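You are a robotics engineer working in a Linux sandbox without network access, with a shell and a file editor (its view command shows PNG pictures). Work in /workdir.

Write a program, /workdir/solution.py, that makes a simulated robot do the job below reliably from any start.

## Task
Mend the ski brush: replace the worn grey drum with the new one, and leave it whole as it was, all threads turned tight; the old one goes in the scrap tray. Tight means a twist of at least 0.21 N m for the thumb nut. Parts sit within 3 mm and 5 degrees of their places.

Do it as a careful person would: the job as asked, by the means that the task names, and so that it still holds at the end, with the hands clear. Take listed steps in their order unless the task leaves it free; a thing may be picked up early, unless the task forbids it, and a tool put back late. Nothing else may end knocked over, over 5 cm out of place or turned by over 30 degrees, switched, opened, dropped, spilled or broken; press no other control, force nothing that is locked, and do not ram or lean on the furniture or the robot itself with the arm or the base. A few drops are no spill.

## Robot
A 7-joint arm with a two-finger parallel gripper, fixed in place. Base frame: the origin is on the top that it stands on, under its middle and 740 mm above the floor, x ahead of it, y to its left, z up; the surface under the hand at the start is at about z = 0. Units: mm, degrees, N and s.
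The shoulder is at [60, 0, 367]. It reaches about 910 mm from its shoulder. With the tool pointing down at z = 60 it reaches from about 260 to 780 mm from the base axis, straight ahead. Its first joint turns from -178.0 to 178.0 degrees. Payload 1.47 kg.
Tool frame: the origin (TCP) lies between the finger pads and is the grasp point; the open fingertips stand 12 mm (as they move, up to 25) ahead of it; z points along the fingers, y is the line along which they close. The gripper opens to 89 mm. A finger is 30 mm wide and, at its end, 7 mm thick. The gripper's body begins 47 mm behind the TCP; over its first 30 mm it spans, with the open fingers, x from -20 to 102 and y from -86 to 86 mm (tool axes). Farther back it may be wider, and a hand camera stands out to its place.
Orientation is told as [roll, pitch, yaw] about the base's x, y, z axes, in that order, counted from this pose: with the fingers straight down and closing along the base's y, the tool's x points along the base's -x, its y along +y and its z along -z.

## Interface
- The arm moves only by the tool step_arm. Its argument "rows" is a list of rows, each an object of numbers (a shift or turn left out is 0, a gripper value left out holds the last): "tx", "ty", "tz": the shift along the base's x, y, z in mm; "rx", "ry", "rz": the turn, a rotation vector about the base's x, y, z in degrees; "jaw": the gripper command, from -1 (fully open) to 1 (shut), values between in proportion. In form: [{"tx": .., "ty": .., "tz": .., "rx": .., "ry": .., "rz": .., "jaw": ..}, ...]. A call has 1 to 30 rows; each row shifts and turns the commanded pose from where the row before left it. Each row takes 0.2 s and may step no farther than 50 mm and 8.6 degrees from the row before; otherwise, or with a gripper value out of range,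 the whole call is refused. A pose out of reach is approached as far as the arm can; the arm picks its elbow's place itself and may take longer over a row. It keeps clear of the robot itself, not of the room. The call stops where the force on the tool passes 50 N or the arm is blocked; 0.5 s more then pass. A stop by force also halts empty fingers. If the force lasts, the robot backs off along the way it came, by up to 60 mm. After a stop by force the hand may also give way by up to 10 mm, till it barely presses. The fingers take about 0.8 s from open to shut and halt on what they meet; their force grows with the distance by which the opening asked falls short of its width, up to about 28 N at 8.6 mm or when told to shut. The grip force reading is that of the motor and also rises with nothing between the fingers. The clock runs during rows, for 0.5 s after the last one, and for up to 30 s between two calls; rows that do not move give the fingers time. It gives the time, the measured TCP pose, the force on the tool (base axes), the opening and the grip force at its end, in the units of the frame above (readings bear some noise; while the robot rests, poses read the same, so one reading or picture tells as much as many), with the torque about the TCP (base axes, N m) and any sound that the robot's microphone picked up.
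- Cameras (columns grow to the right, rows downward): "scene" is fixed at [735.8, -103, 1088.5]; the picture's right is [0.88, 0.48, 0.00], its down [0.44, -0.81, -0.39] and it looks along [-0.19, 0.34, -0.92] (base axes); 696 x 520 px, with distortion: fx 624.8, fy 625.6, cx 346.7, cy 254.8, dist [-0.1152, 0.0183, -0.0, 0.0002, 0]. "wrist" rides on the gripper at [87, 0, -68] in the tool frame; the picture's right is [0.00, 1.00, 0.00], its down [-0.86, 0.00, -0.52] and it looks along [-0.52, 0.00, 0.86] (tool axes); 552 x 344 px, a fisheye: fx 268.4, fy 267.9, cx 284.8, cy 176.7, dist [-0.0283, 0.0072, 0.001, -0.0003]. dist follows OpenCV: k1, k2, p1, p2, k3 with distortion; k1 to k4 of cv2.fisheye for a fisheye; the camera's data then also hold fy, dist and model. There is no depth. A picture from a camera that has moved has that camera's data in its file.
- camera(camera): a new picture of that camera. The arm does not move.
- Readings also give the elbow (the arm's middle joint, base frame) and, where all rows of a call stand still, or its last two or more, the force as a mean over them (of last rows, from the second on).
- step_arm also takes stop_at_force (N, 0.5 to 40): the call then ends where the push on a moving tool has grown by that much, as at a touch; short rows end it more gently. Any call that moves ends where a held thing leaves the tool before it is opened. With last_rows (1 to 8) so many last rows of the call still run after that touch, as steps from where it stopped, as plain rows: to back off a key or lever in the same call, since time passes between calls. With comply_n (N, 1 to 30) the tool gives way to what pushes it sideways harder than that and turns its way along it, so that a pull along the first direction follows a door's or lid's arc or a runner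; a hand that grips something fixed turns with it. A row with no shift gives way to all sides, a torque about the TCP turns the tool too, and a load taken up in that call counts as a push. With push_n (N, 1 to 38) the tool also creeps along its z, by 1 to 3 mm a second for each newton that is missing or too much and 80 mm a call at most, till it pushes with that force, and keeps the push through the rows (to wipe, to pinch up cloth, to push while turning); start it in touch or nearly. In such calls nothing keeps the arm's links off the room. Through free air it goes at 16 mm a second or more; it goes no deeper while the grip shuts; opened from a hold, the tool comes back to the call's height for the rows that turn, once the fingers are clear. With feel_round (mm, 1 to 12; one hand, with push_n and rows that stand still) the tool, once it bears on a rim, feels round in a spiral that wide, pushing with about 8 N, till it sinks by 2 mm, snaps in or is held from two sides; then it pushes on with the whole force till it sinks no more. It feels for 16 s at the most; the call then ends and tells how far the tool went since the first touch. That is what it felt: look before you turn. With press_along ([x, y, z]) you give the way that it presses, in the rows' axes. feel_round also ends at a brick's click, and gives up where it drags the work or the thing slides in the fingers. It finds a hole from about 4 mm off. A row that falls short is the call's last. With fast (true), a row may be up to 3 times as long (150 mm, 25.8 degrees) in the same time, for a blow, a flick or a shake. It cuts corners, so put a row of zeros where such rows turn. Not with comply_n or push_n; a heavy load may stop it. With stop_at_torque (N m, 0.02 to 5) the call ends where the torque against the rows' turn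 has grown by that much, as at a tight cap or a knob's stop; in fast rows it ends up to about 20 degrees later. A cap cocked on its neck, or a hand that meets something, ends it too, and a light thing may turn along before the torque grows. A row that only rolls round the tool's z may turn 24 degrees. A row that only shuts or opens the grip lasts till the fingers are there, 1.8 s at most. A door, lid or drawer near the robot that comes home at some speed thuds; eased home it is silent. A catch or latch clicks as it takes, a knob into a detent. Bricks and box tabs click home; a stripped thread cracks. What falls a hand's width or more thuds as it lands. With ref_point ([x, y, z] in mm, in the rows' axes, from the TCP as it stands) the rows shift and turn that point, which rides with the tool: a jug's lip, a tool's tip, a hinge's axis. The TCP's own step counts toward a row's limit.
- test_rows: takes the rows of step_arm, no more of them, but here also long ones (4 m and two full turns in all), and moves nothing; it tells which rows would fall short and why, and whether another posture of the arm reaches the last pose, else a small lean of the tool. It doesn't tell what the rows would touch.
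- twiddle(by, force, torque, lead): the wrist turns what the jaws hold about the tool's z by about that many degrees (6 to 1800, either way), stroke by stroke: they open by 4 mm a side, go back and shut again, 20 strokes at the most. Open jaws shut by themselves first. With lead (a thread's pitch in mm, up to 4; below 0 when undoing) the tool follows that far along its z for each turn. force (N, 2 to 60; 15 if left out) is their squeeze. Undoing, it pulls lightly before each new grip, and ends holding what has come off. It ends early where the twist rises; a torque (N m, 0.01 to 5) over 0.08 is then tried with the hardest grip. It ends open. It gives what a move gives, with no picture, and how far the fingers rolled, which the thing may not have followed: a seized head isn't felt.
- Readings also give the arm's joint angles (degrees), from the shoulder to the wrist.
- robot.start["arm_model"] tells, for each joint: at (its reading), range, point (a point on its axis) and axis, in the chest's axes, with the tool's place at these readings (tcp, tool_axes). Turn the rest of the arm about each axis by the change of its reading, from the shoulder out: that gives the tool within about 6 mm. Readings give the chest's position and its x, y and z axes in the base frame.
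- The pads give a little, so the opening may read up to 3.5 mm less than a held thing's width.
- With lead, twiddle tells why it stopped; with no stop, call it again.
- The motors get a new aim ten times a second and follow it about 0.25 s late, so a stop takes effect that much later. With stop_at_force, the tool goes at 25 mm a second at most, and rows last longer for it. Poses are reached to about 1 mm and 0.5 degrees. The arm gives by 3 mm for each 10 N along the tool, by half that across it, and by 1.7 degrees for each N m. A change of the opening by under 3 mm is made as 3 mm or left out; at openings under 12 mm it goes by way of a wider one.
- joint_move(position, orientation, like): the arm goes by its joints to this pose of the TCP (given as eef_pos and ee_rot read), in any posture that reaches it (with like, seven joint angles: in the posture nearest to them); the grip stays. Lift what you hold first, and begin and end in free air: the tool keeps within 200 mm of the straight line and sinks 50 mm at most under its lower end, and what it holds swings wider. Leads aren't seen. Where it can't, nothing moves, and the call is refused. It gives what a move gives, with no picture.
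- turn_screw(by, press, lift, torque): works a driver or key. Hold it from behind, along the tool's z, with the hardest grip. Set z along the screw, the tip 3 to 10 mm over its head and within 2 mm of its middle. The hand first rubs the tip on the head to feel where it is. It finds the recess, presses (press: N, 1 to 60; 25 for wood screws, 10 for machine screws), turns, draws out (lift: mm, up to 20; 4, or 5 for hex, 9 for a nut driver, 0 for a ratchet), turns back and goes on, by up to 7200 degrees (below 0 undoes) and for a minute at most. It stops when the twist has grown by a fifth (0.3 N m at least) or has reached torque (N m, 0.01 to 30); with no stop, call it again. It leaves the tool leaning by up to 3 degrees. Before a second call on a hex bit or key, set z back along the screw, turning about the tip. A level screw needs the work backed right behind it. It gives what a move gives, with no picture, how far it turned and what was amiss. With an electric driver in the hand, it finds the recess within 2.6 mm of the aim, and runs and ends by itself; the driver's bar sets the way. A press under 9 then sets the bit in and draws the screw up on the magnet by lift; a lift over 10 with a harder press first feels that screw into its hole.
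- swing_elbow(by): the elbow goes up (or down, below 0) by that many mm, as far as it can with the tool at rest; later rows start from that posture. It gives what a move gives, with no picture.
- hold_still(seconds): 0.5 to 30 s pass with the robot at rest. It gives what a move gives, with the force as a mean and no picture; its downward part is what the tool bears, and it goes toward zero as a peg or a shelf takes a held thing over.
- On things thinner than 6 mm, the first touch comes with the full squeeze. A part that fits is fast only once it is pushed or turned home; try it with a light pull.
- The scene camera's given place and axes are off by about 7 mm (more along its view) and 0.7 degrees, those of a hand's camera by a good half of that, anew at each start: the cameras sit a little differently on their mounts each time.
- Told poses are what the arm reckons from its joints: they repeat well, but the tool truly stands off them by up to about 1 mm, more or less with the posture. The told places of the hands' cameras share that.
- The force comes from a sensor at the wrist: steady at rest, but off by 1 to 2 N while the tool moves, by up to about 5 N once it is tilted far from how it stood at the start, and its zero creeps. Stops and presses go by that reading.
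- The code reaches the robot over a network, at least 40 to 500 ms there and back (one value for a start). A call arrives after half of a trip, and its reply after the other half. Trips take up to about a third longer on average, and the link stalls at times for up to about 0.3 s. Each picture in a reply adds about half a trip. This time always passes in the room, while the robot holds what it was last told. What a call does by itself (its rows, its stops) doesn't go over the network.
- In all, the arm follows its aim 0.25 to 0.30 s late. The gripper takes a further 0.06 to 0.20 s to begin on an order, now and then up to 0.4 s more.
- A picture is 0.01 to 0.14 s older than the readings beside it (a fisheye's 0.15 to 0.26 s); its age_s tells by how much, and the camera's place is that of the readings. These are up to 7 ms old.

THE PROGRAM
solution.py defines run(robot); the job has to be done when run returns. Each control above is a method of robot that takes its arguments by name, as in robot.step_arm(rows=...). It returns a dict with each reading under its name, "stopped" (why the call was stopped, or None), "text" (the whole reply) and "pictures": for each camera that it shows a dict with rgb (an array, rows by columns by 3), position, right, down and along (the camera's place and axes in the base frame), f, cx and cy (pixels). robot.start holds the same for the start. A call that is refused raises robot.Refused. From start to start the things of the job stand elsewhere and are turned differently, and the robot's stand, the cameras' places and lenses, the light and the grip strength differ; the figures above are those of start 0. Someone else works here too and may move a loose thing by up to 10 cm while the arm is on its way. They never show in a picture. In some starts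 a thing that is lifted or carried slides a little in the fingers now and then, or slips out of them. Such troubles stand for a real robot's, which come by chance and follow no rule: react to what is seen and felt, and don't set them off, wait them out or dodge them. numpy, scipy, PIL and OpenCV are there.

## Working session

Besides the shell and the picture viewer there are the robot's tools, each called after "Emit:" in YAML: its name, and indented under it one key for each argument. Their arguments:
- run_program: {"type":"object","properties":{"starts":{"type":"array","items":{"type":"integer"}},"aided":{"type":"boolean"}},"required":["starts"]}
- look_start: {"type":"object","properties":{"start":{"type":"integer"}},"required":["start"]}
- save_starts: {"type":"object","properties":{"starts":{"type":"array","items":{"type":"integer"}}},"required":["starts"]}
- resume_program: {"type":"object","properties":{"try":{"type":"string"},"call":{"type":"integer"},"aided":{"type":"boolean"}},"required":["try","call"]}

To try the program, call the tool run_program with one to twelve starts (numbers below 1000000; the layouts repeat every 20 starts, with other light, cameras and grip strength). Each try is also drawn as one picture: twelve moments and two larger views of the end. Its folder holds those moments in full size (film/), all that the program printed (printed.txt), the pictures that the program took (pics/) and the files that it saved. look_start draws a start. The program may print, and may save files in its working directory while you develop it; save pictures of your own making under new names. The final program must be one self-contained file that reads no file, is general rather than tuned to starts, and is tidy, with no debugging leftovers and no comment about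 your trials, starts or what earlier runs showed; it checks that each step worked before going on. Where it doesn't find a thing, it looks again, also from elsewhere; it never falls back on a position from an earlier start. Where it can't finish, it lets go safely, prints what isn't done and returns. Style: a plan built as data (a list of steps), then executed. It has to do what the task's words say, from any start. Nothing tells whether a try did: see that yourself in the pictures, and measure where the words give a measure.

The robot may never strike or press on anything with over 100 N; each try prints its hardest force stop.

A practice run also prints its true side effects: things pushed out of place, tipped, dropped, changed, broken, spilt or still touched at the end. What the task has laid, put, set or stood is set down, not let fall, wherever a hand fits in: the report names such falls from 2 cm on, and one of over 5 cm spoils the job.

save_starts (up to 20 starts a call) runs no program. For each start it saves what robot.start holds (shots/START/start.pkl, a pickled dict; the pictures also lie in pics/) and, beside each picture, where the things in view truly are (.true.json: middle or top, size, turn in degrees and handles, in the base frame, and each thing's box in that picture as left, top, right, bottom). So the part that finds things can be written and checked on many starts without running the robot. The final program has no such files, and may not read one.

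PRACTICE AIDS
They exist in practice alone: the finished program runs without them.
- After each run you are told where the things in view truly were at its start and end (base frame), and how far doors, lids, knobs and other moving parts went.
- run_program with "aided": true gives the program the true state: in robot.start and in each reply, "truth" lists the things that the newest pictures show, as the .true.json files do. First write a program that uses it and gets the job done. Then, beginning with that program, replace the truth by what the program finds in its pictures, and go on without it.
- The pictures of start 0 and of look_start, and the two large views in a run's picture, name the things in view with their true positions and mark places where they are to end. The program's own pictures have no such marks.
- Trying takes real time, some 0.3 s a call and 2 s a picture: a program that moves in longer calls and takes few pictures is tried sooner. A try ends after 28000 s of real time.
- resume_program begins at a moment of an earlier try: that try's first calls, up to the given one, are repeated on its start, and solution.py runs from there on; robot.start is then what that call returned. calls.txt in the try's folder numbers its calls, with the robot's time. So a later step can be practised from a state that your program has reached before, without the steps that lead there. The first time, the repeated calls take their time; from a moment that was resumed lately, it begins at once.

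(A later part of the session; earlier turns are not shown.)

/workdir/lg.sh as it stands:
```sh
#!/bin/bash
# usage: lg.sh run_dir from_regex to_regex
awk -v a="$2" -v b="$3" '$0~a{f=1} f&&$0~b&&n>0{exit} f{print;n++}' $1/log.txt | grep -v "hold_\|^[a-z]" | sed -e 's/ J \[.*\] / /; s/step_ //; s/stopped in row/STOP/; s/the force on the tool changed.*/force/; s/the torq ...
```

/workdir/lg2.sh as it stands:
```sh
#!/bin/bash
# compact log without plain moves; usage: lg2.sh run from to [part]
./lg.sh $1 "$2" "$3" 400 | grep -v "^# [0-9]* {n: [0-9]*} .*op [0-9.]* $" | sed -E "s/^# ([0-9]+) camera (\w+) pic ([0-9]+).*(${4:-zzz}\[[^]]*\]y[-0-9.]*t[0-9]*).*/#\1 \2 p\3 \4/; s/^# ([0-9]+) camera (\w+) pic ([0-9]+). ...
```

Emit:
run_program:
  starts: [20,21,23,26,28,29,30,36,37,38,39,35]
  aided: true

```text
start 20: the program ran to its end; ended at 1094 s after 576 calls; force stops 0; side effects: none; picture: runs/014_start20/film.png
truly, at the start (base frame, mm): new drum middle [637.0, 231.0, 21.0], turned 143.0 degrees; white nylon drum middle [430.0, 270.0, 103.0], turned 0.0 degrees; brush grip middle [430.0, 270.0, 150.0], turned 0.0 degrees; thumb nut middle [430.0, 270.0, 185.0], turned 0.0 degrees; worn grey drum middle [430.0, 270.0, 61.0], turned 0.0 degrees; roto scrap top [200.0, 310.0, 4.0], turned 0.0 degrees
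truly, at the end (base frame, mm): new drum middle [430.0, 270.0, 61.0], turned 60.0 degrees; white nylon drum middle [430.0, 270.0, 103.0], turned 0.0 degrees; brush grip middle [430.0, 270.0, 150.0], turned 172.0 degrees; thumb nut middle [430.0, 270.0, 185.0], turned -163.0 degrees; worn grey drum middle [195.0, 310.0, 25.0], turned 21.0 degrees; roto scrap top [200.0, 310.0, 4.0], turned 0.0 degrees; scrap tray middle [200.0, 310.0, 13.0], turned 0.0 degrees
injected thumb nut z 262
unscrew the thumb nut: dropped
injected grip z 270
take off the grip: dropped
injected white drum z 76
take off the white drum: dropped
injected worn drum z 234
put the worn drum in the scrap tray: dropped
corner forgotten
injected new drum z 267
put on the new drum: dropped
injected white drum z 86
put on the white drum: dropped
injected thumb nut z 261
screw the thumb nut on tight: dropped
The brush is mended and the worn drum is in the scrap tray.
t 1093.9 calls 576 pics 64 cpu 29

start 21: the program ran to its end; ended at 1243 s after 782 calls; force stops 0; side effects: none; picture: runs/014_start21/film.png
truly, at the start (base frame, mm): new drum middle [649.0, 279.0, 21.0], turned -140.0 degrees; white nylon drum middle [480.0, 270.0, 103.0], turned 0.0 degrees; brush grip middle [480.0, 270.0, 150.0], turned 0.0 degrees; thumb nut middle [480.0, 270.0, 185.0], turned 0.0 degrees; worn grey drum middle [480.0, 270.0, 61.0], turned 0.0 degrees; roto scrap top [250.0, 310.0, 4.0], turned 0.0 degrees; scrap tray middle [250.0, 310.0, 13.0], turned 0.0 degrees
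truly, at the end (base frame, mm): new drum middle [480.0, 270.0, 61.0], turned -120.0 degrees; white nylon drum middle [480.0, 270.0, 103.0], turned 180.0 degrees; brush grip middle [480.0, 270.0, 150.0], turned 97.0 degrees; thumb nut middle [480.0, 270.0, 185.0], turned 86.0 degrees; worn grey drum middle [247.0, 311.0, 25.0], turned -24.0 degrees; roto scrap top [249.0, 310.0, 4.0], turned 0.0 degrees; scrap tray middle [249.0, 310.0, 13.0], turned 0.0 degrees
injected thumb nut z 243
unscrew the thumb nut: dropped
injected grip z 216
take off the grip: dropped
injected white drum z 206
take off the white drum: dropped
injected worn drum z 245
put the worn drum in the scrap tray: dropped
put on the new drum: the new drum does not stand free
put on the new drum: the new drum slipped out of the fingers
injected white drum z 267
put on the white drum: dropped
put on the grip: the grip slipped out of the fingers
injected thumb nut z 73
screw the thumb nut on tight: dropped
The brush is mended and the worn drum is in the scrap tray.
t 1242.6 calls 782 pics 81 cpu 36

start 23: the program ran to its end; ended at 864 s after 549 calls; force stops 0; side effects: roto nut on the floor; picture: runs/014_start23/film.png
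truly, at the start (base frame, mm): new drum middle [611.0, 233.0, 21.0], turned 139.0 degrees; white nylon drum middle [480.0, 120.0, 103.0], turned 0.0 degrees; brush grip middle [480.0, 120.0, 150.0], turned 0.0 degrees; thumb nut middle [480.0, 120.0, 185.0], turned 0.0 degrees; worn grey drum middle [480.0, 120.0, 61.0], turned 0.0 degrees; roto scrap top [250.0, 160.0, 4.0], turned 0.0 degrees; leaflet middle [573.0, 403.0, 133.0], turned 0.0 degrees
truly, at the end (base frame, mm): new drum middle [611.0, 233.0, 21.0], turned 139.0 degrees; white nylon drum middle [480.0, 120.0, 103.0], turned 0.0 degrees; brush grip middle [480.0, 120.0, 150.0], turned 0.0 degrees; worn grey drum middle [480.0, 120.0, 61.0], turned 0.0 degrees; roto scrap top [250.0, 160.0, 4.0], turned 0.0 degrees; leaflet middle [573.0, 403.0, 133.0], turned 0.0 degrees
injected thumb nut z 262
unscrew the thumb nut: dropped
unscrew the thumb nut: the thumb nut is not to be found
unscrew the thumb nut: the thumb nut is not to be found
unscrew the thumb nut: the thumb nut is not to be found
unscrew the thumb nut: the thumb nut is not to be found
unscrew the thumb nut: the thumb nut is not to be found
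unscrew the thumb nut: the thumb nut is not to be found
Not done: unscrew the thumb nut; take off the grip; take off the white drum; put the worn drum in the scrap tray; put on the new drum; put on the white drum; put on the grip; screw the thumb nut on tight; see that the worn drum is still in the tray; take the hand away
t 864.0 calls 549 pics 128 cpu 32

start 26: the program ran to its end; ended at 1045 s after 559 calls; force stops 0; side effects: none; picture: runs/014_start26/film.png
truly, at the start (base frame, mm): new drum middle [499.0, 123.0, 21.0], turned -99.0 degrees; white nylon drum middle [380.0, 270.0, 103.0], turned 0.0 degrees; brush grip middle [380.0, 270.0, 150.0], turned 0.0 degrees; thumb nut middle [380.0, 270.0, 185.0], turned 0.0 degrees; worn grey drum middle [380.0, 270.0, 61.0], turned 0.0 degrees; roto scrap top [150.0, 310.0, 4.0], turned 0.0 degrees
truly, at the end (base frame, mm): new drum middle [380.0, 270.0, 61.0], turned -120.0 degrees; white nylon drum middle [380.0, 270.0, 103.0], turned -120.0 degrees; brush grip middle [381.0, 270.0, 150.0], turned -7.0 degrees; thumb nut middle [380.0, 270.0, 185.0], turned -162.0 degrees; worn grey drum middle [156.0, 316.0, 32.0], turned 35.0 degrees; roto scrap top [149.0, 310.0, 4.0], turned 0.0 degrees; scrap tray middle [149.0, 310.0, 13.0], turned 0.0 degrees
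injected thumb nut z 256
unscrew the thumb nut: dropped
injected grip z 270
take off the grip: dropped
injected white drum z 277
take off the white drum: dropped
injected worn drum z 221
put the worn drum in the scrap tray: dropped
corner forgotten
injected thumb nut z 58
screw the thumb nut on tight: dropped
The brush is mended and the worn drum is in the scrap tray.
t 1044.9 calls 559 pics 63 cpu 35

start 28: the program ran to its end; ended at 326 s after 170 calls; force stops 6, the hardest at 110 N; side effects: none; picture: runs/014_start28/film.png
truly, at the start (base frame, mm): new drum middle [623.0, -299.0, 21.0], turned -169.0 degrees; white nylon drum middle [424.0, -113.0, 103.0], turned -45.0 degrees; brush grip middle [424.0, -113.0, 150.0], turned -45.0 degrees; thumb nut middle [424.0, -113.0, 185.0], turned -45.0 degrees; worn grey drum middle [424.0, -113.0, 61.0], turned -45.0 degrees; roto scrap top [290.0, 78.0, 4.0], turned -45.0 degrees; leaflet middle [617.0, -28.0, 133.0], turned -37.0 degrees; scrap tray middle [290.0, 78.0, 13.0], turned -45.0 degrees
truly, at the end (base frame, mm): new drum middle [623.0, -299.0, 21.0], turned -169.0 degrees; white nylon drum middle [424.0, -113.0, 103.0], turned -37.0 degrees; brush grip middle [424.0, -113.0, 150.0], turned -97.0 degrees; thumb nut middle [361.0, -85.0, 16.0], turned 118.0 degrees; worn grey drum middle [424.0, -113.0, 61.0], turned -37.0 degrees; roto scrap top [290.0, 78.0, 4.0], turned -45.0 degrees; leaflet middle [617.0, -28.0, 133.0], turned -37.0 degrees; scrap tray middle [290.0, 78.0, 13.0], turned -45.0 degrees
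injected thumb nut z 262
unscrew the thumb nut: dropped
unscrew the thumb nut: the arm did not get there: stopped in row 10: the force on the tool passed its limit at 94 N (the readings are from after the stop); the commanded pose is now the measured one
unscrew the thumb nut: the arm did not get there: stopped in row 10: the force on the tool passed its limit at 60 N (the readings are from after the stop); the commanded pose is now the measured one
unscrew the thumb nut: the arm did not get there: stopped in row 10: the force on the tool passed its limit at 110 N (the readings are from after the stop); the commanded pose is now the measured one
unscrew the thumb nut: the arm did not get there: stopped in row 10: the force on the tool passed its limit at 60 N (the readings are from after the stop); the commanded pose is now the measured one
unscrew the thumb nut: the arm did not get there: stopped in row 10: the force on the tool passed its limit at 97 N (the readings are from after the stop); the commanded pose is now the measured one
unscrew the thumb nut: the arm did not get there: stopped in row 10: the force on the tool passed its limit at 58 N (the readings are from after the stop); the commanded pose is now the measured one
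Not done: unscrew the thumb nut; take off the grip; take off the white drum; put the worn drum in the scrap tray; put on the new drum; put on the white drum; put on the grip; screw the thumb nut on tight; see that the worn drum is still in the tray; take the hand away
t 325.7 calls 170 pics 22 cpu 14

start 29: the program ran to its end; ended at 987 s after 557 calls; force stops 0; side effects: none; picture: runs/014_start29/film.png
truly, at the start (base frame, mm): new drum middle [567.0, 86.0, 21.0], turned -170.0 degrees; white nylon drum middle [480.0, 170.0, 103.0], turned 0.0 degrees; brush grip middle [480.0, 170.0, 150.0], turned 0.0 degrees; thumb nut middle [480.0, 170.0, 185.0], turned 0.0 degrees; worn grey drum middle [480.0, 170.0, 61.0], turned 0.0 degrees; roto scrap top [250.0, 210.0, 4.0], turned 0.0 degrees
truly, at the end (base frame, mm): new drum middle [480.0, 170.0, 61.0], turned 120.0 degrees; white nylon drum middle [480.0, 170.0, 103.0], turned 180.0 degrees; brush grip middle [480.0, 170.0, 150.0], turned 46.0 degrees; thumb nut middle [480.0, 170.0, 185.0], turned -179.0 degrees; worn grey drum middle [248.0, 227.0, 25.0], turned 8.0 degrees; roto scrap top [249.0, 211.0, 4.0], turned 0.0 degrees; scrap tray middle [249.0, 211.0, 13.0], turned 0.0 degrees
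injected thumb nut z 124
unscrew the thumb nut: dropped
injected grip z 270
take off the grip: dropped
injected white drum z 176
take off the white drum: dropped
injected worn drum z 242
put the worn drum in the scrap tray: dropped
corner forgotten
injected new drum z 94
put on the new drum: dropped
injected thumb nut z 261
screw the thumb nut on tight: dropped
The brush is mended and the worn drum is in the scrap tray.
t 986.5 calls 557 pics 64 cpu 33

start 30: the program ran to its end; ended at 891 s after 540 calls; force stops 0; side effects: none; picture: runs/014_start30/film.png
truly, at the start (base frame, mm): new drum middle [398.0, 326.0, 21.0], turned -126.0 degrees; white nylon drum middle [430.0, 220.0, 103.0], turned 0.0 degrees; brush grip middle [430.0, 220.0, 150.0], turned 0.0 degrees; thumb nut middle [430.0, 220.0, 185.0], turned 0.0 degrees; worn grey drum middle [430.0, 220.0, 61.0], turned 0.0 degrees; roto scrap top [200.0, 260.0, 4.0], turned 0.0 degrees
truly, at the end (base frame, mm): new drum middle [430.0, 220.0, 61.0], turned 60.0 degrees; white nylon drum middle [430.0, 220.0, 103.0], turned -120.0 degrees; brush grip middle [430.0, 220.0, 150.0], turned -41.0 degrees; thumb nut middle [430.0, 220.0, 185.0], turned -139.0 degrees; worn grey drum middle [195.0, 257.0, 25.0], turned 145.0 degrees; roto scrap top [200.0, 260.0, 4.0], turned 0.0 degrees; scrap tray middle [200.0, 260.0, 13.0], turned 0.0 degrees
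injected thumb nut z 256
unscrew the thumb nut: dropped
injected white drum z 226
take off the white drum: dropped
injected worn drum z 267
put the worn drum in the scrap tray: dropped
corner forgotten
injected new drum z 267
put on the new drum: dropped
injected white drum z 70
put on the white drum: dropped
injected thumb nut z 260
screw the thumb nut on tight: dropped
The brush is mended and the worn drum is in the scrap tray.
t 890.8 calls 540 pics 52 cpu 24

start 36: the program ran to its end; ended at 448 s after 255 calls; force stops 5, the hardest at 114 N; side effects: none; picture: runs/014_start36/film.png
truly, at the start (base frame, mm): new drum middle [579.0, -205.0, 21.0], turned 40.0 degrees; white nylon drum middle [460.0, -148.0, 103.0], turned -45.0 degrees; brush grip middle [460.0, -148.0, 150.0], turned -45.0 degrees; thumb nut middle [460.0, -148.0, 185.0], turned -45.0 degrees; worn grey drum middle [460.0, -148.0, 61.0], turned -45.0 degrees; roto scrap top [325.0, 43.0, 4.0], turned -45.0 degrees
truly, at the end (base frame, mm): new drum middle [579.0, -205.0, 21.0], turned 40.0 degrees; white nylon drum middle [460.0, -148.0, 103.0], turned -45.0 degrees; brush grip middle [460.0, -148.0, 150.0], turned -45.0 degrees; thumb nut middle [413.0, -168.0, 9.0], turned -1.0 degrees; worn grey drum middle [460.0, -148.0, 61.0], turned -45.0 degrees; roto scrap top [325.0, 43.0, 4.0], turned -45.0 degrees
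injected thumb nut z 262
unscrew the thumb nut: dropped
unscrew the thumb nut: the arm did not get there: stopped in row 11: the force on the tool passed its limit at 68 N (the readings are from after the stop); the commanded pose is now the measured one
unscrew the thumb nut: the arm did not get there: stopped in row 11: the force on the tool passed its limit at 114 N (the readings are from after the stop); the commanded pose is now the measured one
unscrew the thumb nut: the arm did not get there: stopped in row 11: the force on the tool passed its limit at 68 N (the readings are from after the stop); the commanded pose is now the measured one
unscrew the thumb nut: the arm did not get there: out of reach
unscrew the thumb nut: the arm did not get there: stopped in row 11: the force on the tool passed its limit at 61 N (the readings are from after the stop); the commanded pose is now the measured one
unscrew the thumb nut: the arm did not get there: stopped in row 10: the force on the tool passed its limit at 79 N (the readings are from after the stop); the commanded pose is now the measured one
Not done: unscrew the thumb nut; take off the grip; take off the white drum; put the worn drum in the scrap tray; put on the new drum; put on the white drum; put on the grip; screw the thumb nut on tight; see that the worn drum is still in the tray; take the hand away
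t 448.0 calls 255 pics 34 cpu 14

start 37: the program ran to its end; ended at 995 s after 529 calls; force stops 0; side effects: none; picture: runs/014_start37/film.png
truly, at the start (base frame, mm): new drum middle [129.0, -271.0, 21.0], turned 0.0 degrees; white nylon drum middle [170.0, -380.0, 103.0], turned -90.0 degrees; brush grip middle [170.0, -380.0, 150.0], turned -90.0 degrees; thumb nut middle [170.0, -380.0, 185.0], turned -90.0 degrees; worn grey drum middle [170.0, -380.0, 61.0], turned -90.0 degrees; roto scrap top [210.0, -150.0, 4.0], turned -90.0 degrees
truly, at the end (base frame, mm): new drum middle [170.0, -380.0, 61.0], turned 29.0 degrees; white nylon drum middle [170.0, -380.0, 103.0], turned 90.0 degrees; brush grip middle [170.0, -380.0, 150.0], turned -49.0 degrees; thumb nut middle [170.0, -380.0, 185.0], turned -29.0 degrees; worn grey drum middle [193.0, -141.0, 32.0], turned 164.0 degrees; roto scrap top [217.0, -154.0, 4.0], turned -89.0 degrees; scrap tray middle [217.0, -154.0, 13.0], turned -89.0 degrees
injected thumb nut z 262
unscrew the thumb nut: dropped
injected grip z 270
take off the grip: dropped
injected worn drum z 234
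put the worn drum in the scrap tray: dropped
corner forgotten
injected new drum z 215
put on the new drum: dropped
injected white drum z 70
put on the white drum: dropped
injected thumb nut z 74
screw the thumb nut on tight: dropped
The brush is mended and the worn drum is in the scrap tray.
t 995.3 calls 529 pics 57 cpu 29

start 38: the program ran to its end; ended at 1217 s after 685 calls; force stops 0; side effects: roto nut on the floor; picture: runs/014_start38/film.png
truly, at the start (base frame, mm): new drum middle [462.0, 22.0, 21.0], turned 158.0 degrees; white nylon drum middle [480.0, 170.0, 103.0], turned 0.0 degrees; brush grip middle [480.0, 170.0, 150.0], turned 0.0 degrees; thumb nut middle [480.0, 170.0, 185.0], turned 0.0 degrees; worn grey drum middle [480.0, 170.0, 61.0], turned 0.0 degrees; roto scrap top [250.0, 210.0, 4.0], turned 0.0 degrees; scrap tray middle [250.0, 210.0, 13.0], turned 0.0 degrees; purple grip wax tin middle [60.0, 540.0, 28.0], turned 54.0 degrees
truly, at the end (base frame, mm): new drum middle [480.0, 170.0, 61.0], turned 0.0 degrees; white nylon drum middle [480.0, 170.0, 103.0], turned 180.0 degrees; brush grip middle [481.0, 170.0, 150.0], turned 21.0 degrees; worn grey drum middle [249.0, 212.0, 25.0], turned 6.0 degrees; roto scrap top [250.0, 210.0, 4.0], turned 0.0 degrees
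injected thumb nut z 256
unscrew the thumb nut: dropped
injected white drum z 162
take off the white drum: dropped
injected new drum z 267
put on the new drum: dropped
injected white drum z 71
put on the white drum: dropped
injected thumb nut z 261
screw the thumb nut on tight: dropped
screw the thumb nut on tight: the thumb nut is not to be found
screw the thumb nut on tight: the thumb nut is not to be found
screw the thumb nut on tight: the thumb nut is not to be found
screw the thumb nut on tight: the thumb nut is not to be found
screw the thumb nut on tight: the thumb nut is not to be found
screw the thumb nut on tight: the thumb nut is not to be found
Not done: screw the thumb nut on tight; see that the worn drum is still in the tray; take the hand away
t 1216.8 calls 685 pics 127 cpu 33

start 39: the program ran to its end; ended at 573 s after 406 calls; force stops 0; side effects: roto worn was dropped, not set down; picture: runs/014_start39/film.png
truly, at the start (base frame, mm): new drum middle [88.0, 408.0, 21.0], turned -37.0 degrees; white nylon drum middle [184.0, 424.0, 103.0], turned 45.0 degrees; brush grip middle [184.0, 424.0, 150.0], turned 45.0 degrees; thumb nut middle [184.0, 424.0, 185.0], turned 45.0 degrees; worn grey drum middle [184.0, 424.0, 61.0], turned 45.0 degrees; roto scrap top [-7.0, 290.0, 4.0], turned 45.0 degrees
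truly, at the end (base frame, mm): new drum middle [87.0, 408.0, 21.0], turned -37.0 degrees; white nylon drum middle [320.0, 397.0, 21.0], turned 31.0 degrees; brush grip middle [301.0, 139.0, 20.0], turned -137.0 degrees; thumb nut middle [322.0, 524.0, 9.0], turned -86.0 degrees; worn grey drum middle [97.0, 230.0, 28.0], turned 2.0 degrees; roto scrap top [-7.0, 290.0, 4.0], turned 45.0 degrees; scrap tray middle [-7.0, 290.0, 13.0], turned 45.0 degrees
injected grip z 269
take off the grip: dropped
injected white drum z 92
take off the white drum: dropped
injected worn drum z 234
put the worn drum in the scrap tray: dropped
put the worn drum in the scrap tray: the worn drum is out of reach
put the worn drum in the scrap tray: the worn drum is out of reach
put the worn drum in the scrap tray: the arm did not get there: out of reach
put the worn drum in the scrap tray: the worn drum is out of reach
put the worn drum in the scrap tray: the arm did not get there: out of reach
put the worn drum in the scrap tray: the worn drum is out of reach
Not done: put the worn drum in the scrap tray; put on the new drum; put on the white drum; put on the grip; screw the thumb nut on tight; see that the worn drum is still in the tray; take the hand away
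t 572.9 calls 406 pics 49 cpu 29

start 35: the program ran to its end; ended at 857 s after 518 calls; force stops 0; side effects: none; picture: runs/014_start35/film.png
truly, at the start (base frame, mm): new drum middle [528.0, 122.0, 21.0], turned -54.0 degrees; white nylon drum middle [430.0, 220.0, 103.0], turned 0.0 degrees; brush grip middle [430.0, 220.0, 150.0], turned 0.0 degrees; thumb nut middle [430.0, 220.0, 185.0], turned 0.0 degrees; worn grey drum middle [430.0, 220.0, 61.0], turned 0.0 degrees; roto scrap top [200.0, 260.0, 4.0], turned 0.0 degrees; scrap tray middle [200.0, 260.0, 13.0], turned 0.0 degrees; leaflet middle [534.0, 414.0, 133.0], turned 12.0 degrees; purple grip wax tin middle [10.0, 590.0, 28.0], turned 54.0 degrees
truly, at the end (base frame, mm): new drum middle [430.0, 220.0, 61.0], turned 0.0 degrees; white nylon drum middle [430.0, 220.0, 103.0], turned -60.0 degrees; brush grip middle [430.0, 221.0, 150.0], turned -125.0 degrees; thumb nut middle [430.0, 220.0, 185.0], turned 123.0 degrees; worn grey drum middle [198.0, 259.0, 31.0], turned -171.0 degrees; roto scrap top [200.0, 260.0, 4.0], turned 0.0 degrees; scrap tray middle [200.0, 260.0, 13.0], turned 0.0 degrees
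injected thumb nut z 92
unscrew the thumb nut: dropped
injected grip z 93
take off the grip: dropped
injected white drum z 267
take off the white drum: dropped
injected worn drum z 318
put the worn drum in the scrap tray: dropped
put on the new drum: the new drum is no longer where it was seen
injected grip z 70
put on the grip: dropped
put on the grip: the grip slipped out of the fingers
injected thumb nut z 138
screw the thumb nut on tight: dropped
screw the thumb nut on tight: the thumb nut slipped out of the fingers
The brush is mended and the worn drum is in the scrap tray.
t 856.7 calls 518 pics 61 cpu 32
```

```bash
cd /workdir; ./lg2.sh runs/014_start28 "INJECT" "> recover.*xx" nut | head -24; ./lg2.sh runs/014_start36 "INJECT" "> recover.*xx" nut | head -28
```

```text
INJECT drop thumb nut [ 372.6 -150.7  261.1]
SOUND [heard: thud]
<! set_down Trouble(dropped)
<! take_off Trouble(dropped)
> recover 
> take_off  thumb nut
> find  thumb nut
> examine  thumb nut [ 358.7 -161.     9. ]
#107 wrist p11 nut[361.0, -85.0, 16.0]y118.0t90
< spot Rest([361.3 -86.1  15.7] l90 h28 cNone)
#111 wrist p12 nut[361.0, -85.0, 16.0]y118.0t90
< spot Rest([361.  -85.4  15.7] l90 h384 cNone)
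< examine Rest([361.1 -85.7  15.7] l90 h386 cNone)
< find Rest([361.1 -85.7  15.7] l90 h386 cNone)
> put_right  thumb nut Rest([361.1 -85.7  15.7] l90 h386 cNone)
> grasp_anyhow  thumb nut Rest([361.1 -85.7  15.7] l90 h386 cNone)
> grasp  thumb nut Rest([361.1 -85.7  15.7] l90 h386 cNone) Pose([361.1 -85.7  27. ] d120 t0) (12.0, 75.0)
# 113 {n: 10} t 217.0 [380.3, -84.8, 126.7] [-3.9, 2.8, 106.1] F [-4.0, -0.3, 6.0] Mz -0.01 op 86.4 STOP 10: the force on the tool passed its limit at
<! grasp Trouble(the arm did not get there: STOP 10: the force on the tool passed its limit at 94 N (the readings are from after the stop); the comman
<! grasp_anyhow Trouble(the arm did not get there: STOP 10: the force on the tool passed its limit at 94 N (the readings are from after the stop); the
<! put_right Trouble(the arm did not get there: STOP 10: the force on the tool passed its limit at 94 N (the readings are from after the stop); the co
<! take_off Trouble(the arm did not get there: STOP 10: the force on the tool passed its limit at 94 N (the readings are from after the stop); the com
> recover 
> take_off  thumb nut
INJECT drop thumb nut [ 443.9 -159.   261. ]
SOUND [heard: thud]
<! set_down Trouble(dropped)
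<! take_off Trouble(dropped)
> recover 
> take_off  thumb nut
> find  thumb nut
> feel_stack  185.0
< at_shaft Pose([ 459.3 -147.9  213.3] d280 t42)
# 115 {force: 6.0, n: 12} t 216.5 [459.4, -148.3, 213.2] [0.1, -42.1, -100.3] F [0.1, -0.4, -0.7] Mz -0.03 op 19.5 
> examine  thumb nut [ 431.5 -167.2    9. ]
#121 wrist p11 nut[413.0, -168.0, 9.0]y-1.0t0
< spot Rest([ 414.6 -162.2   15.7] l90 h262 cNone)
#125 wrist p12 nut[413.0, -168.0, 9.0]y-1.0t0
< spot Rest([ 412.3 -167.1    9. ] l0 h0 c24.1)
#129 wrist p13 nut[413.0, -168.0, 9.0]y-1.0t0
< spot Rest([ 410.3 -166.9    9. ] l180 h-4 cNone)
#133 wrist p14 nut[413.0, -168.0, 9.0]y-1.0t0
< spot Rest([ 412.4 -167.1    9. ] l0 h0 c26.5)
< examine Rest([ 412.4 -167.1    9. ] l0 h0 c25.3)
< find Rest([ 412.4 -167.1    9. ] l0 h0 c25.3)
> put_right  thumb nut Rest([ 412.4 -167.1    9. ] l0 h0 c25.3)
> grasp_anyhow  thumb nut Rest([ 412.4 -167.1    9. ] l0 h0 c25.3)
> grasp  thumb nut Rest([ 412.4 -167.1    9. ] l0 h0 c25.3) Pose([ 412.4 -167.1   27. ] d150 t0) (12.0, 75.0)
# 135 {n: 12} t 248.9 [430.4, -159.5, 194.3] [-3.1, 2.6, 126.9] F [-0.9, -1.7, 4.3] Mz -0.03 op 88.0 STOP 11: the force on the tool passed its limit a
<! grasp Trouble(the arm did not get there: STOP 11: the force on the tool passed its limit at 68 N (the readings are from after the stop); the comman
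<! grasp_anyhow Trouble(the arm did not get there: STOP 11: the force on the tool passed its limit at 68 N (the readings are from after the stop); the
<! put_right Trouble(the arm did not get there: STOP 11: the force on the tool passed its limit at 68 N (the readings are from after the stop); the co
```

```bash
cd /workdir && ./lg2.sh runs/014_start21 "STEP 5 " "STEP 6 " new | grep -v "> lift\|< examine\|> examine\|> find\|force: 12\|> release\|< spot\|^#[0-9]" | cut -c1-140 | head -40;  ./lg2.sh runs/014_start39 "INJECT drop worn" "> recover.*xx" old | cut -c1-170 | head -40
```

```text
STEP 5 after call 243
> put_on  new drum
< find Rest([649.3 278.7  21. ] l0 h0 c10.1)
# 252 test would fall short: row 2, 3, 4 (row 2: the arm is stretched; short by 12.0 mm and 33.0 degrees; another posture of the arm reaches
# 253 test would fall short: row 2, 3 (row 2: the arm is stretched; short by 11.0 mm and 34.0 degrees; another posture of the arm reaches th
# 254 test would fall short: row 2, 3, 4 (row 2: the arm is stretched; short by 12.0 mm and 30.0 degrees; no clear posture reaches the last 
# 255 test would fall short: row 2, 3 (row 2: the arm is stretched; short by 10.0 mm and 32.0 degrees; another posture of the arm reaches th
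# 256 test would fall short: row 2, 3, 4 (row 2: the arm is stretched; short by 11.0 mm and 29.0 degrees; no clear posture reaches the last 
# 257 test would fall short: row 2 (row 2: the arm is stretched; short by 10.0 mm and 33.0 degrees; another posture of the arm reaches the l
# 258 test would fall short: row 2, 3, 4 (row 2: the arm is stretched; short by 11.0 mm and 25.0 degrees; no clear posture reaches the last 
# 259 test would fall short: row 1, 2, 3 (row 1: the arm is stretched; short by 2.0 mm and 4.0 degrees; no clear posture reaches the last po
# 260 test would fall short: row 1, 2, 3 (row 1: the arm is stretched; short by 2.0 mm and 3.0 degrees; no clear posture reaches the last po
# 261 test would fall short: row 3 (row 3: the arm is stretched; short by 12.0 mm and 43.0 degrees; another posture of the arm reaches the l
# 262 test would fall short: row 2, 3 (row 2: the arm is stretched; short by 27.0 mm and 48.0 degrees; no clear posture reaches the last pos
# 263 test would fall short: row 2, 3 (row 2: the arm is stretched; short by 26.0 mm and 42.0 degrees; no clear posture reaches the last pos
> put_right  new drum Rest([649.3 278.7  21. ] l0 h0 c10.1)
> grasp_anyhow  new drum Rest([649.3 278.7  21. ] l0 h0 c10.1)
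> grasp  new drum Rest([649.3 278.7  21. ] l0 h0 c10.1) Pose([649.3 278.7  27. ] d280 t0) (12.0, 75.0)
# 268 {force: 6.0, n: 12} t 442.4 [649.3, 278.7, 26.9] [-0.3, 0.1, -54.8] F [0.2, -0.2, -0.1] Mz -0.02 op 88.9 
< grasp_anyhow Pose([649.3 278.7  27. ] d280 t0)
< parking Pose([585.4 193.7  27. ] d250 t0)
> set_down  new drum Pose([585.4 193.7  27. ] d250 t0) Rest([585.4 193.7  21. ] l0 h-35 cNone)
# 273 {force: 5.0, n: 17} t 451.9 [585.7, 193.6, 26.8] [0.2, -0.1, -89.6] F [0.2, -0.3, 0.4] Mz -0.02 op 54.9 STOP 14: force
< find Rest([585.6 193.4  21. ] l0 h0 c-24.6)
# 285 test would fall short: row 2, 3 (row 2: the arm is stretched; short by 6.0 mm and 13.0 degrees; no clear posture reaches the last pose
# 286 test would fall short: row 3, 4 (row 3: the arm is stretched; short by 7.0 mm and 15.0 degrees; no clear posture reaches the last pose
# 287 test would fall short: row 2, 3 (row 2: the arm is stretched; short by 4.0 mm and 9.0 degrees; no clear posture reaches the last pose 
# 288 test would fall short: row 3, 4 (row 3: the arm is stretched; short by 6.0 mm and 16.0 degrees; no clear posture reaches the last pose
# 289 test would fall short: row 2, 3 (row 2: the arm is stretched; short by 2.0 mm and 4.0 degrees; no clear posture reaches the last pose 
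# 290 test would fall short: row 3 (row 3: the arm is stretched; short by 50.0 mm and 0.0 degrees; no clear posture reaches the last pose fr
> put_right  new drum Rest([585.6 193.4  21. ] l0 h0 c-24.6)
> grasp_anyhow  new drum Rest([585.6 193.4  21. ] l0 h0 c-24.6)
> grasp  new drum Rest([585.6 193.4  21. ] l0 h0 c-24.6) Pose([585.6 193.4  27. ] d70 t0) (12.0, 75.0)
# 295 {force: 6.0, n: 12} t 475.2 [585.7, 193.6, 27.5] [0.0, 0.0, 90.2] F [0.4, -0.2, 0.3] Mz -0.02 op 88.9 
< grasp_anyhow Pose([585.6 193.4  27. ] d70 t0)
< parking Pose([585.4 193.7  27. ] d70 t0)
> set_down  new drum Pose([585.4 193.7  27. ] d70 t0) Rest([585.4 193.7  21. ] l0 h0 cNone)
# 300 {force: 5.0, n: 17} t 484.2 [586.4, 193.9, 27.4] [0.0, 0.0, 90.2] F [0.3, -0.5, 0.5] Mz -0.03 op 54.9 STOP 15: force
< find Rest([586.5 193.9  21. ] l0 h0 c-24.2)
# 312 test would fall short: row 2, 3 (row 2: the arm is stretched; short by 6.0 mm and 8.0 degrees; no clear posture reaches the last pose 
INJECT drop worn drum [ 87.2 355.4 248.1]
SOUND [heard: thud]
<! over_tray Trouble(dropped)
<! scrap Trouble(dropped)
> recover 
> scrap  worn drum
> find  worn drum
> examine  worn drum [ 78.3 349.2  21. ]
#172 wrist p15 old[97.0, 230.0, 28.0]y2.0t90
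< spot Rest([ 95.8 231.9  27.5] l90 h96 cNone)
#176 wrist p16 old[97.0, 230.0, 28.0]y2.0t90
< spot None
#180 wrist p17 old[97.0, 230.0, 28.0]y2.0t90
< spot Rest([ 96.6 225.4  21. ] l0 h-22 cNone)
#184 wrist p18 old[97.0, 230.0, 28.0]y2.0t90
< spot None
#188 wrist p19 old[97.0, 230.0, 28.0]y2.0t90
< spot Rest([ 96.1 231.8  27.5] l90 h92 cNone)
< examine Rest([ 95.9 231.9  27.5] l90 h94 cNone)
< find Rest([ 95.9 231.9  27.5] l90 h94 cNone)
> grasp_anyhow  worn drum Rest([ 95.9 231.9  27.5] l90 h94 cNone)
# 189 test would fall short: row 2 (row 2: the arm would meet the robots body; short by 80.0 mm and 0.0 degrees; no clear posture reaches the last pos
# 190 test would fall short: row 2 (row 2: the arm would meet the robots body; short by 80.0 mm and 0.0 degrees; no clear posture reaches the last pos
# 191 test would fall short: row 3 (row 3: the arm would meet the robots body; short by 80.0 mm and 0.0 degrees; no clear posture reaches the last pos
# 192 test would fall short: row 2 (row 2: the arm would meet the robots body; short by 80.0 mm and 0.0 degrees; no clear posture reaches the last pos
# 193 test would fall short: row 3 (row 3: the arm would meet the robots body; short by 80.0 mm and 0.0 degrees; no clear posture reaches the last pos
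# 194 test would fall short: row 3 (row 3: the arm would meet the robots body; short by 80.0 mm and 0.0 degrees; no clear posture reaches the last pos
# 195 test would fall short: row 2 (row 2: the arm would meet the robots body; short by 80.0 mm and 0.0 degrees; no clear posture reaches the last pos
# 196 test would fall short: row 2 (row 2: the arm would meet the robots body; short by 79.0 mm and 0.0 degrees; no clear posture reaches the last pos
# 197 test would fall short: row 3 (row 3: the arm would meet the robots body; short by 80.0 mm and 0.0 degrees; no clear posture reaches the last pos
# 198 test would fall short: row 3 (row 3: the arm would meet the robots body; short by 80.0 mm and 0.0 degrees; no clear posture reaches the last pos
# 199 test would fall short: row 2 (row 2: the arm would meet the robots body; short by 78.0 mm and 0.0 degrees; no clear posture reaches the last pos
# 200 test would fall short: row 3 (row 3: the arm would meet the robots body; short by 80.0 mm and 0.0 degrees; no clear posture reaches the last pos
# 201 test would fall short: row 2 (row 2: the arm would meet the robots body; short by 80.0 mm and 0.0 degrees; no clear posture reaches the last pos
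# 202 test would fall short: row 2 (row 2: the arm would meet the robots body; short by 72.0 mm and 0.0 degrees; another posture of the arm reaches th
<! grasp_anyhow Trouble(the worn drum is out of reach)
<! scrap Trouble(the worn drum is out of reach)
> recover 
> scrap  worn drum
> find  worn drum
```

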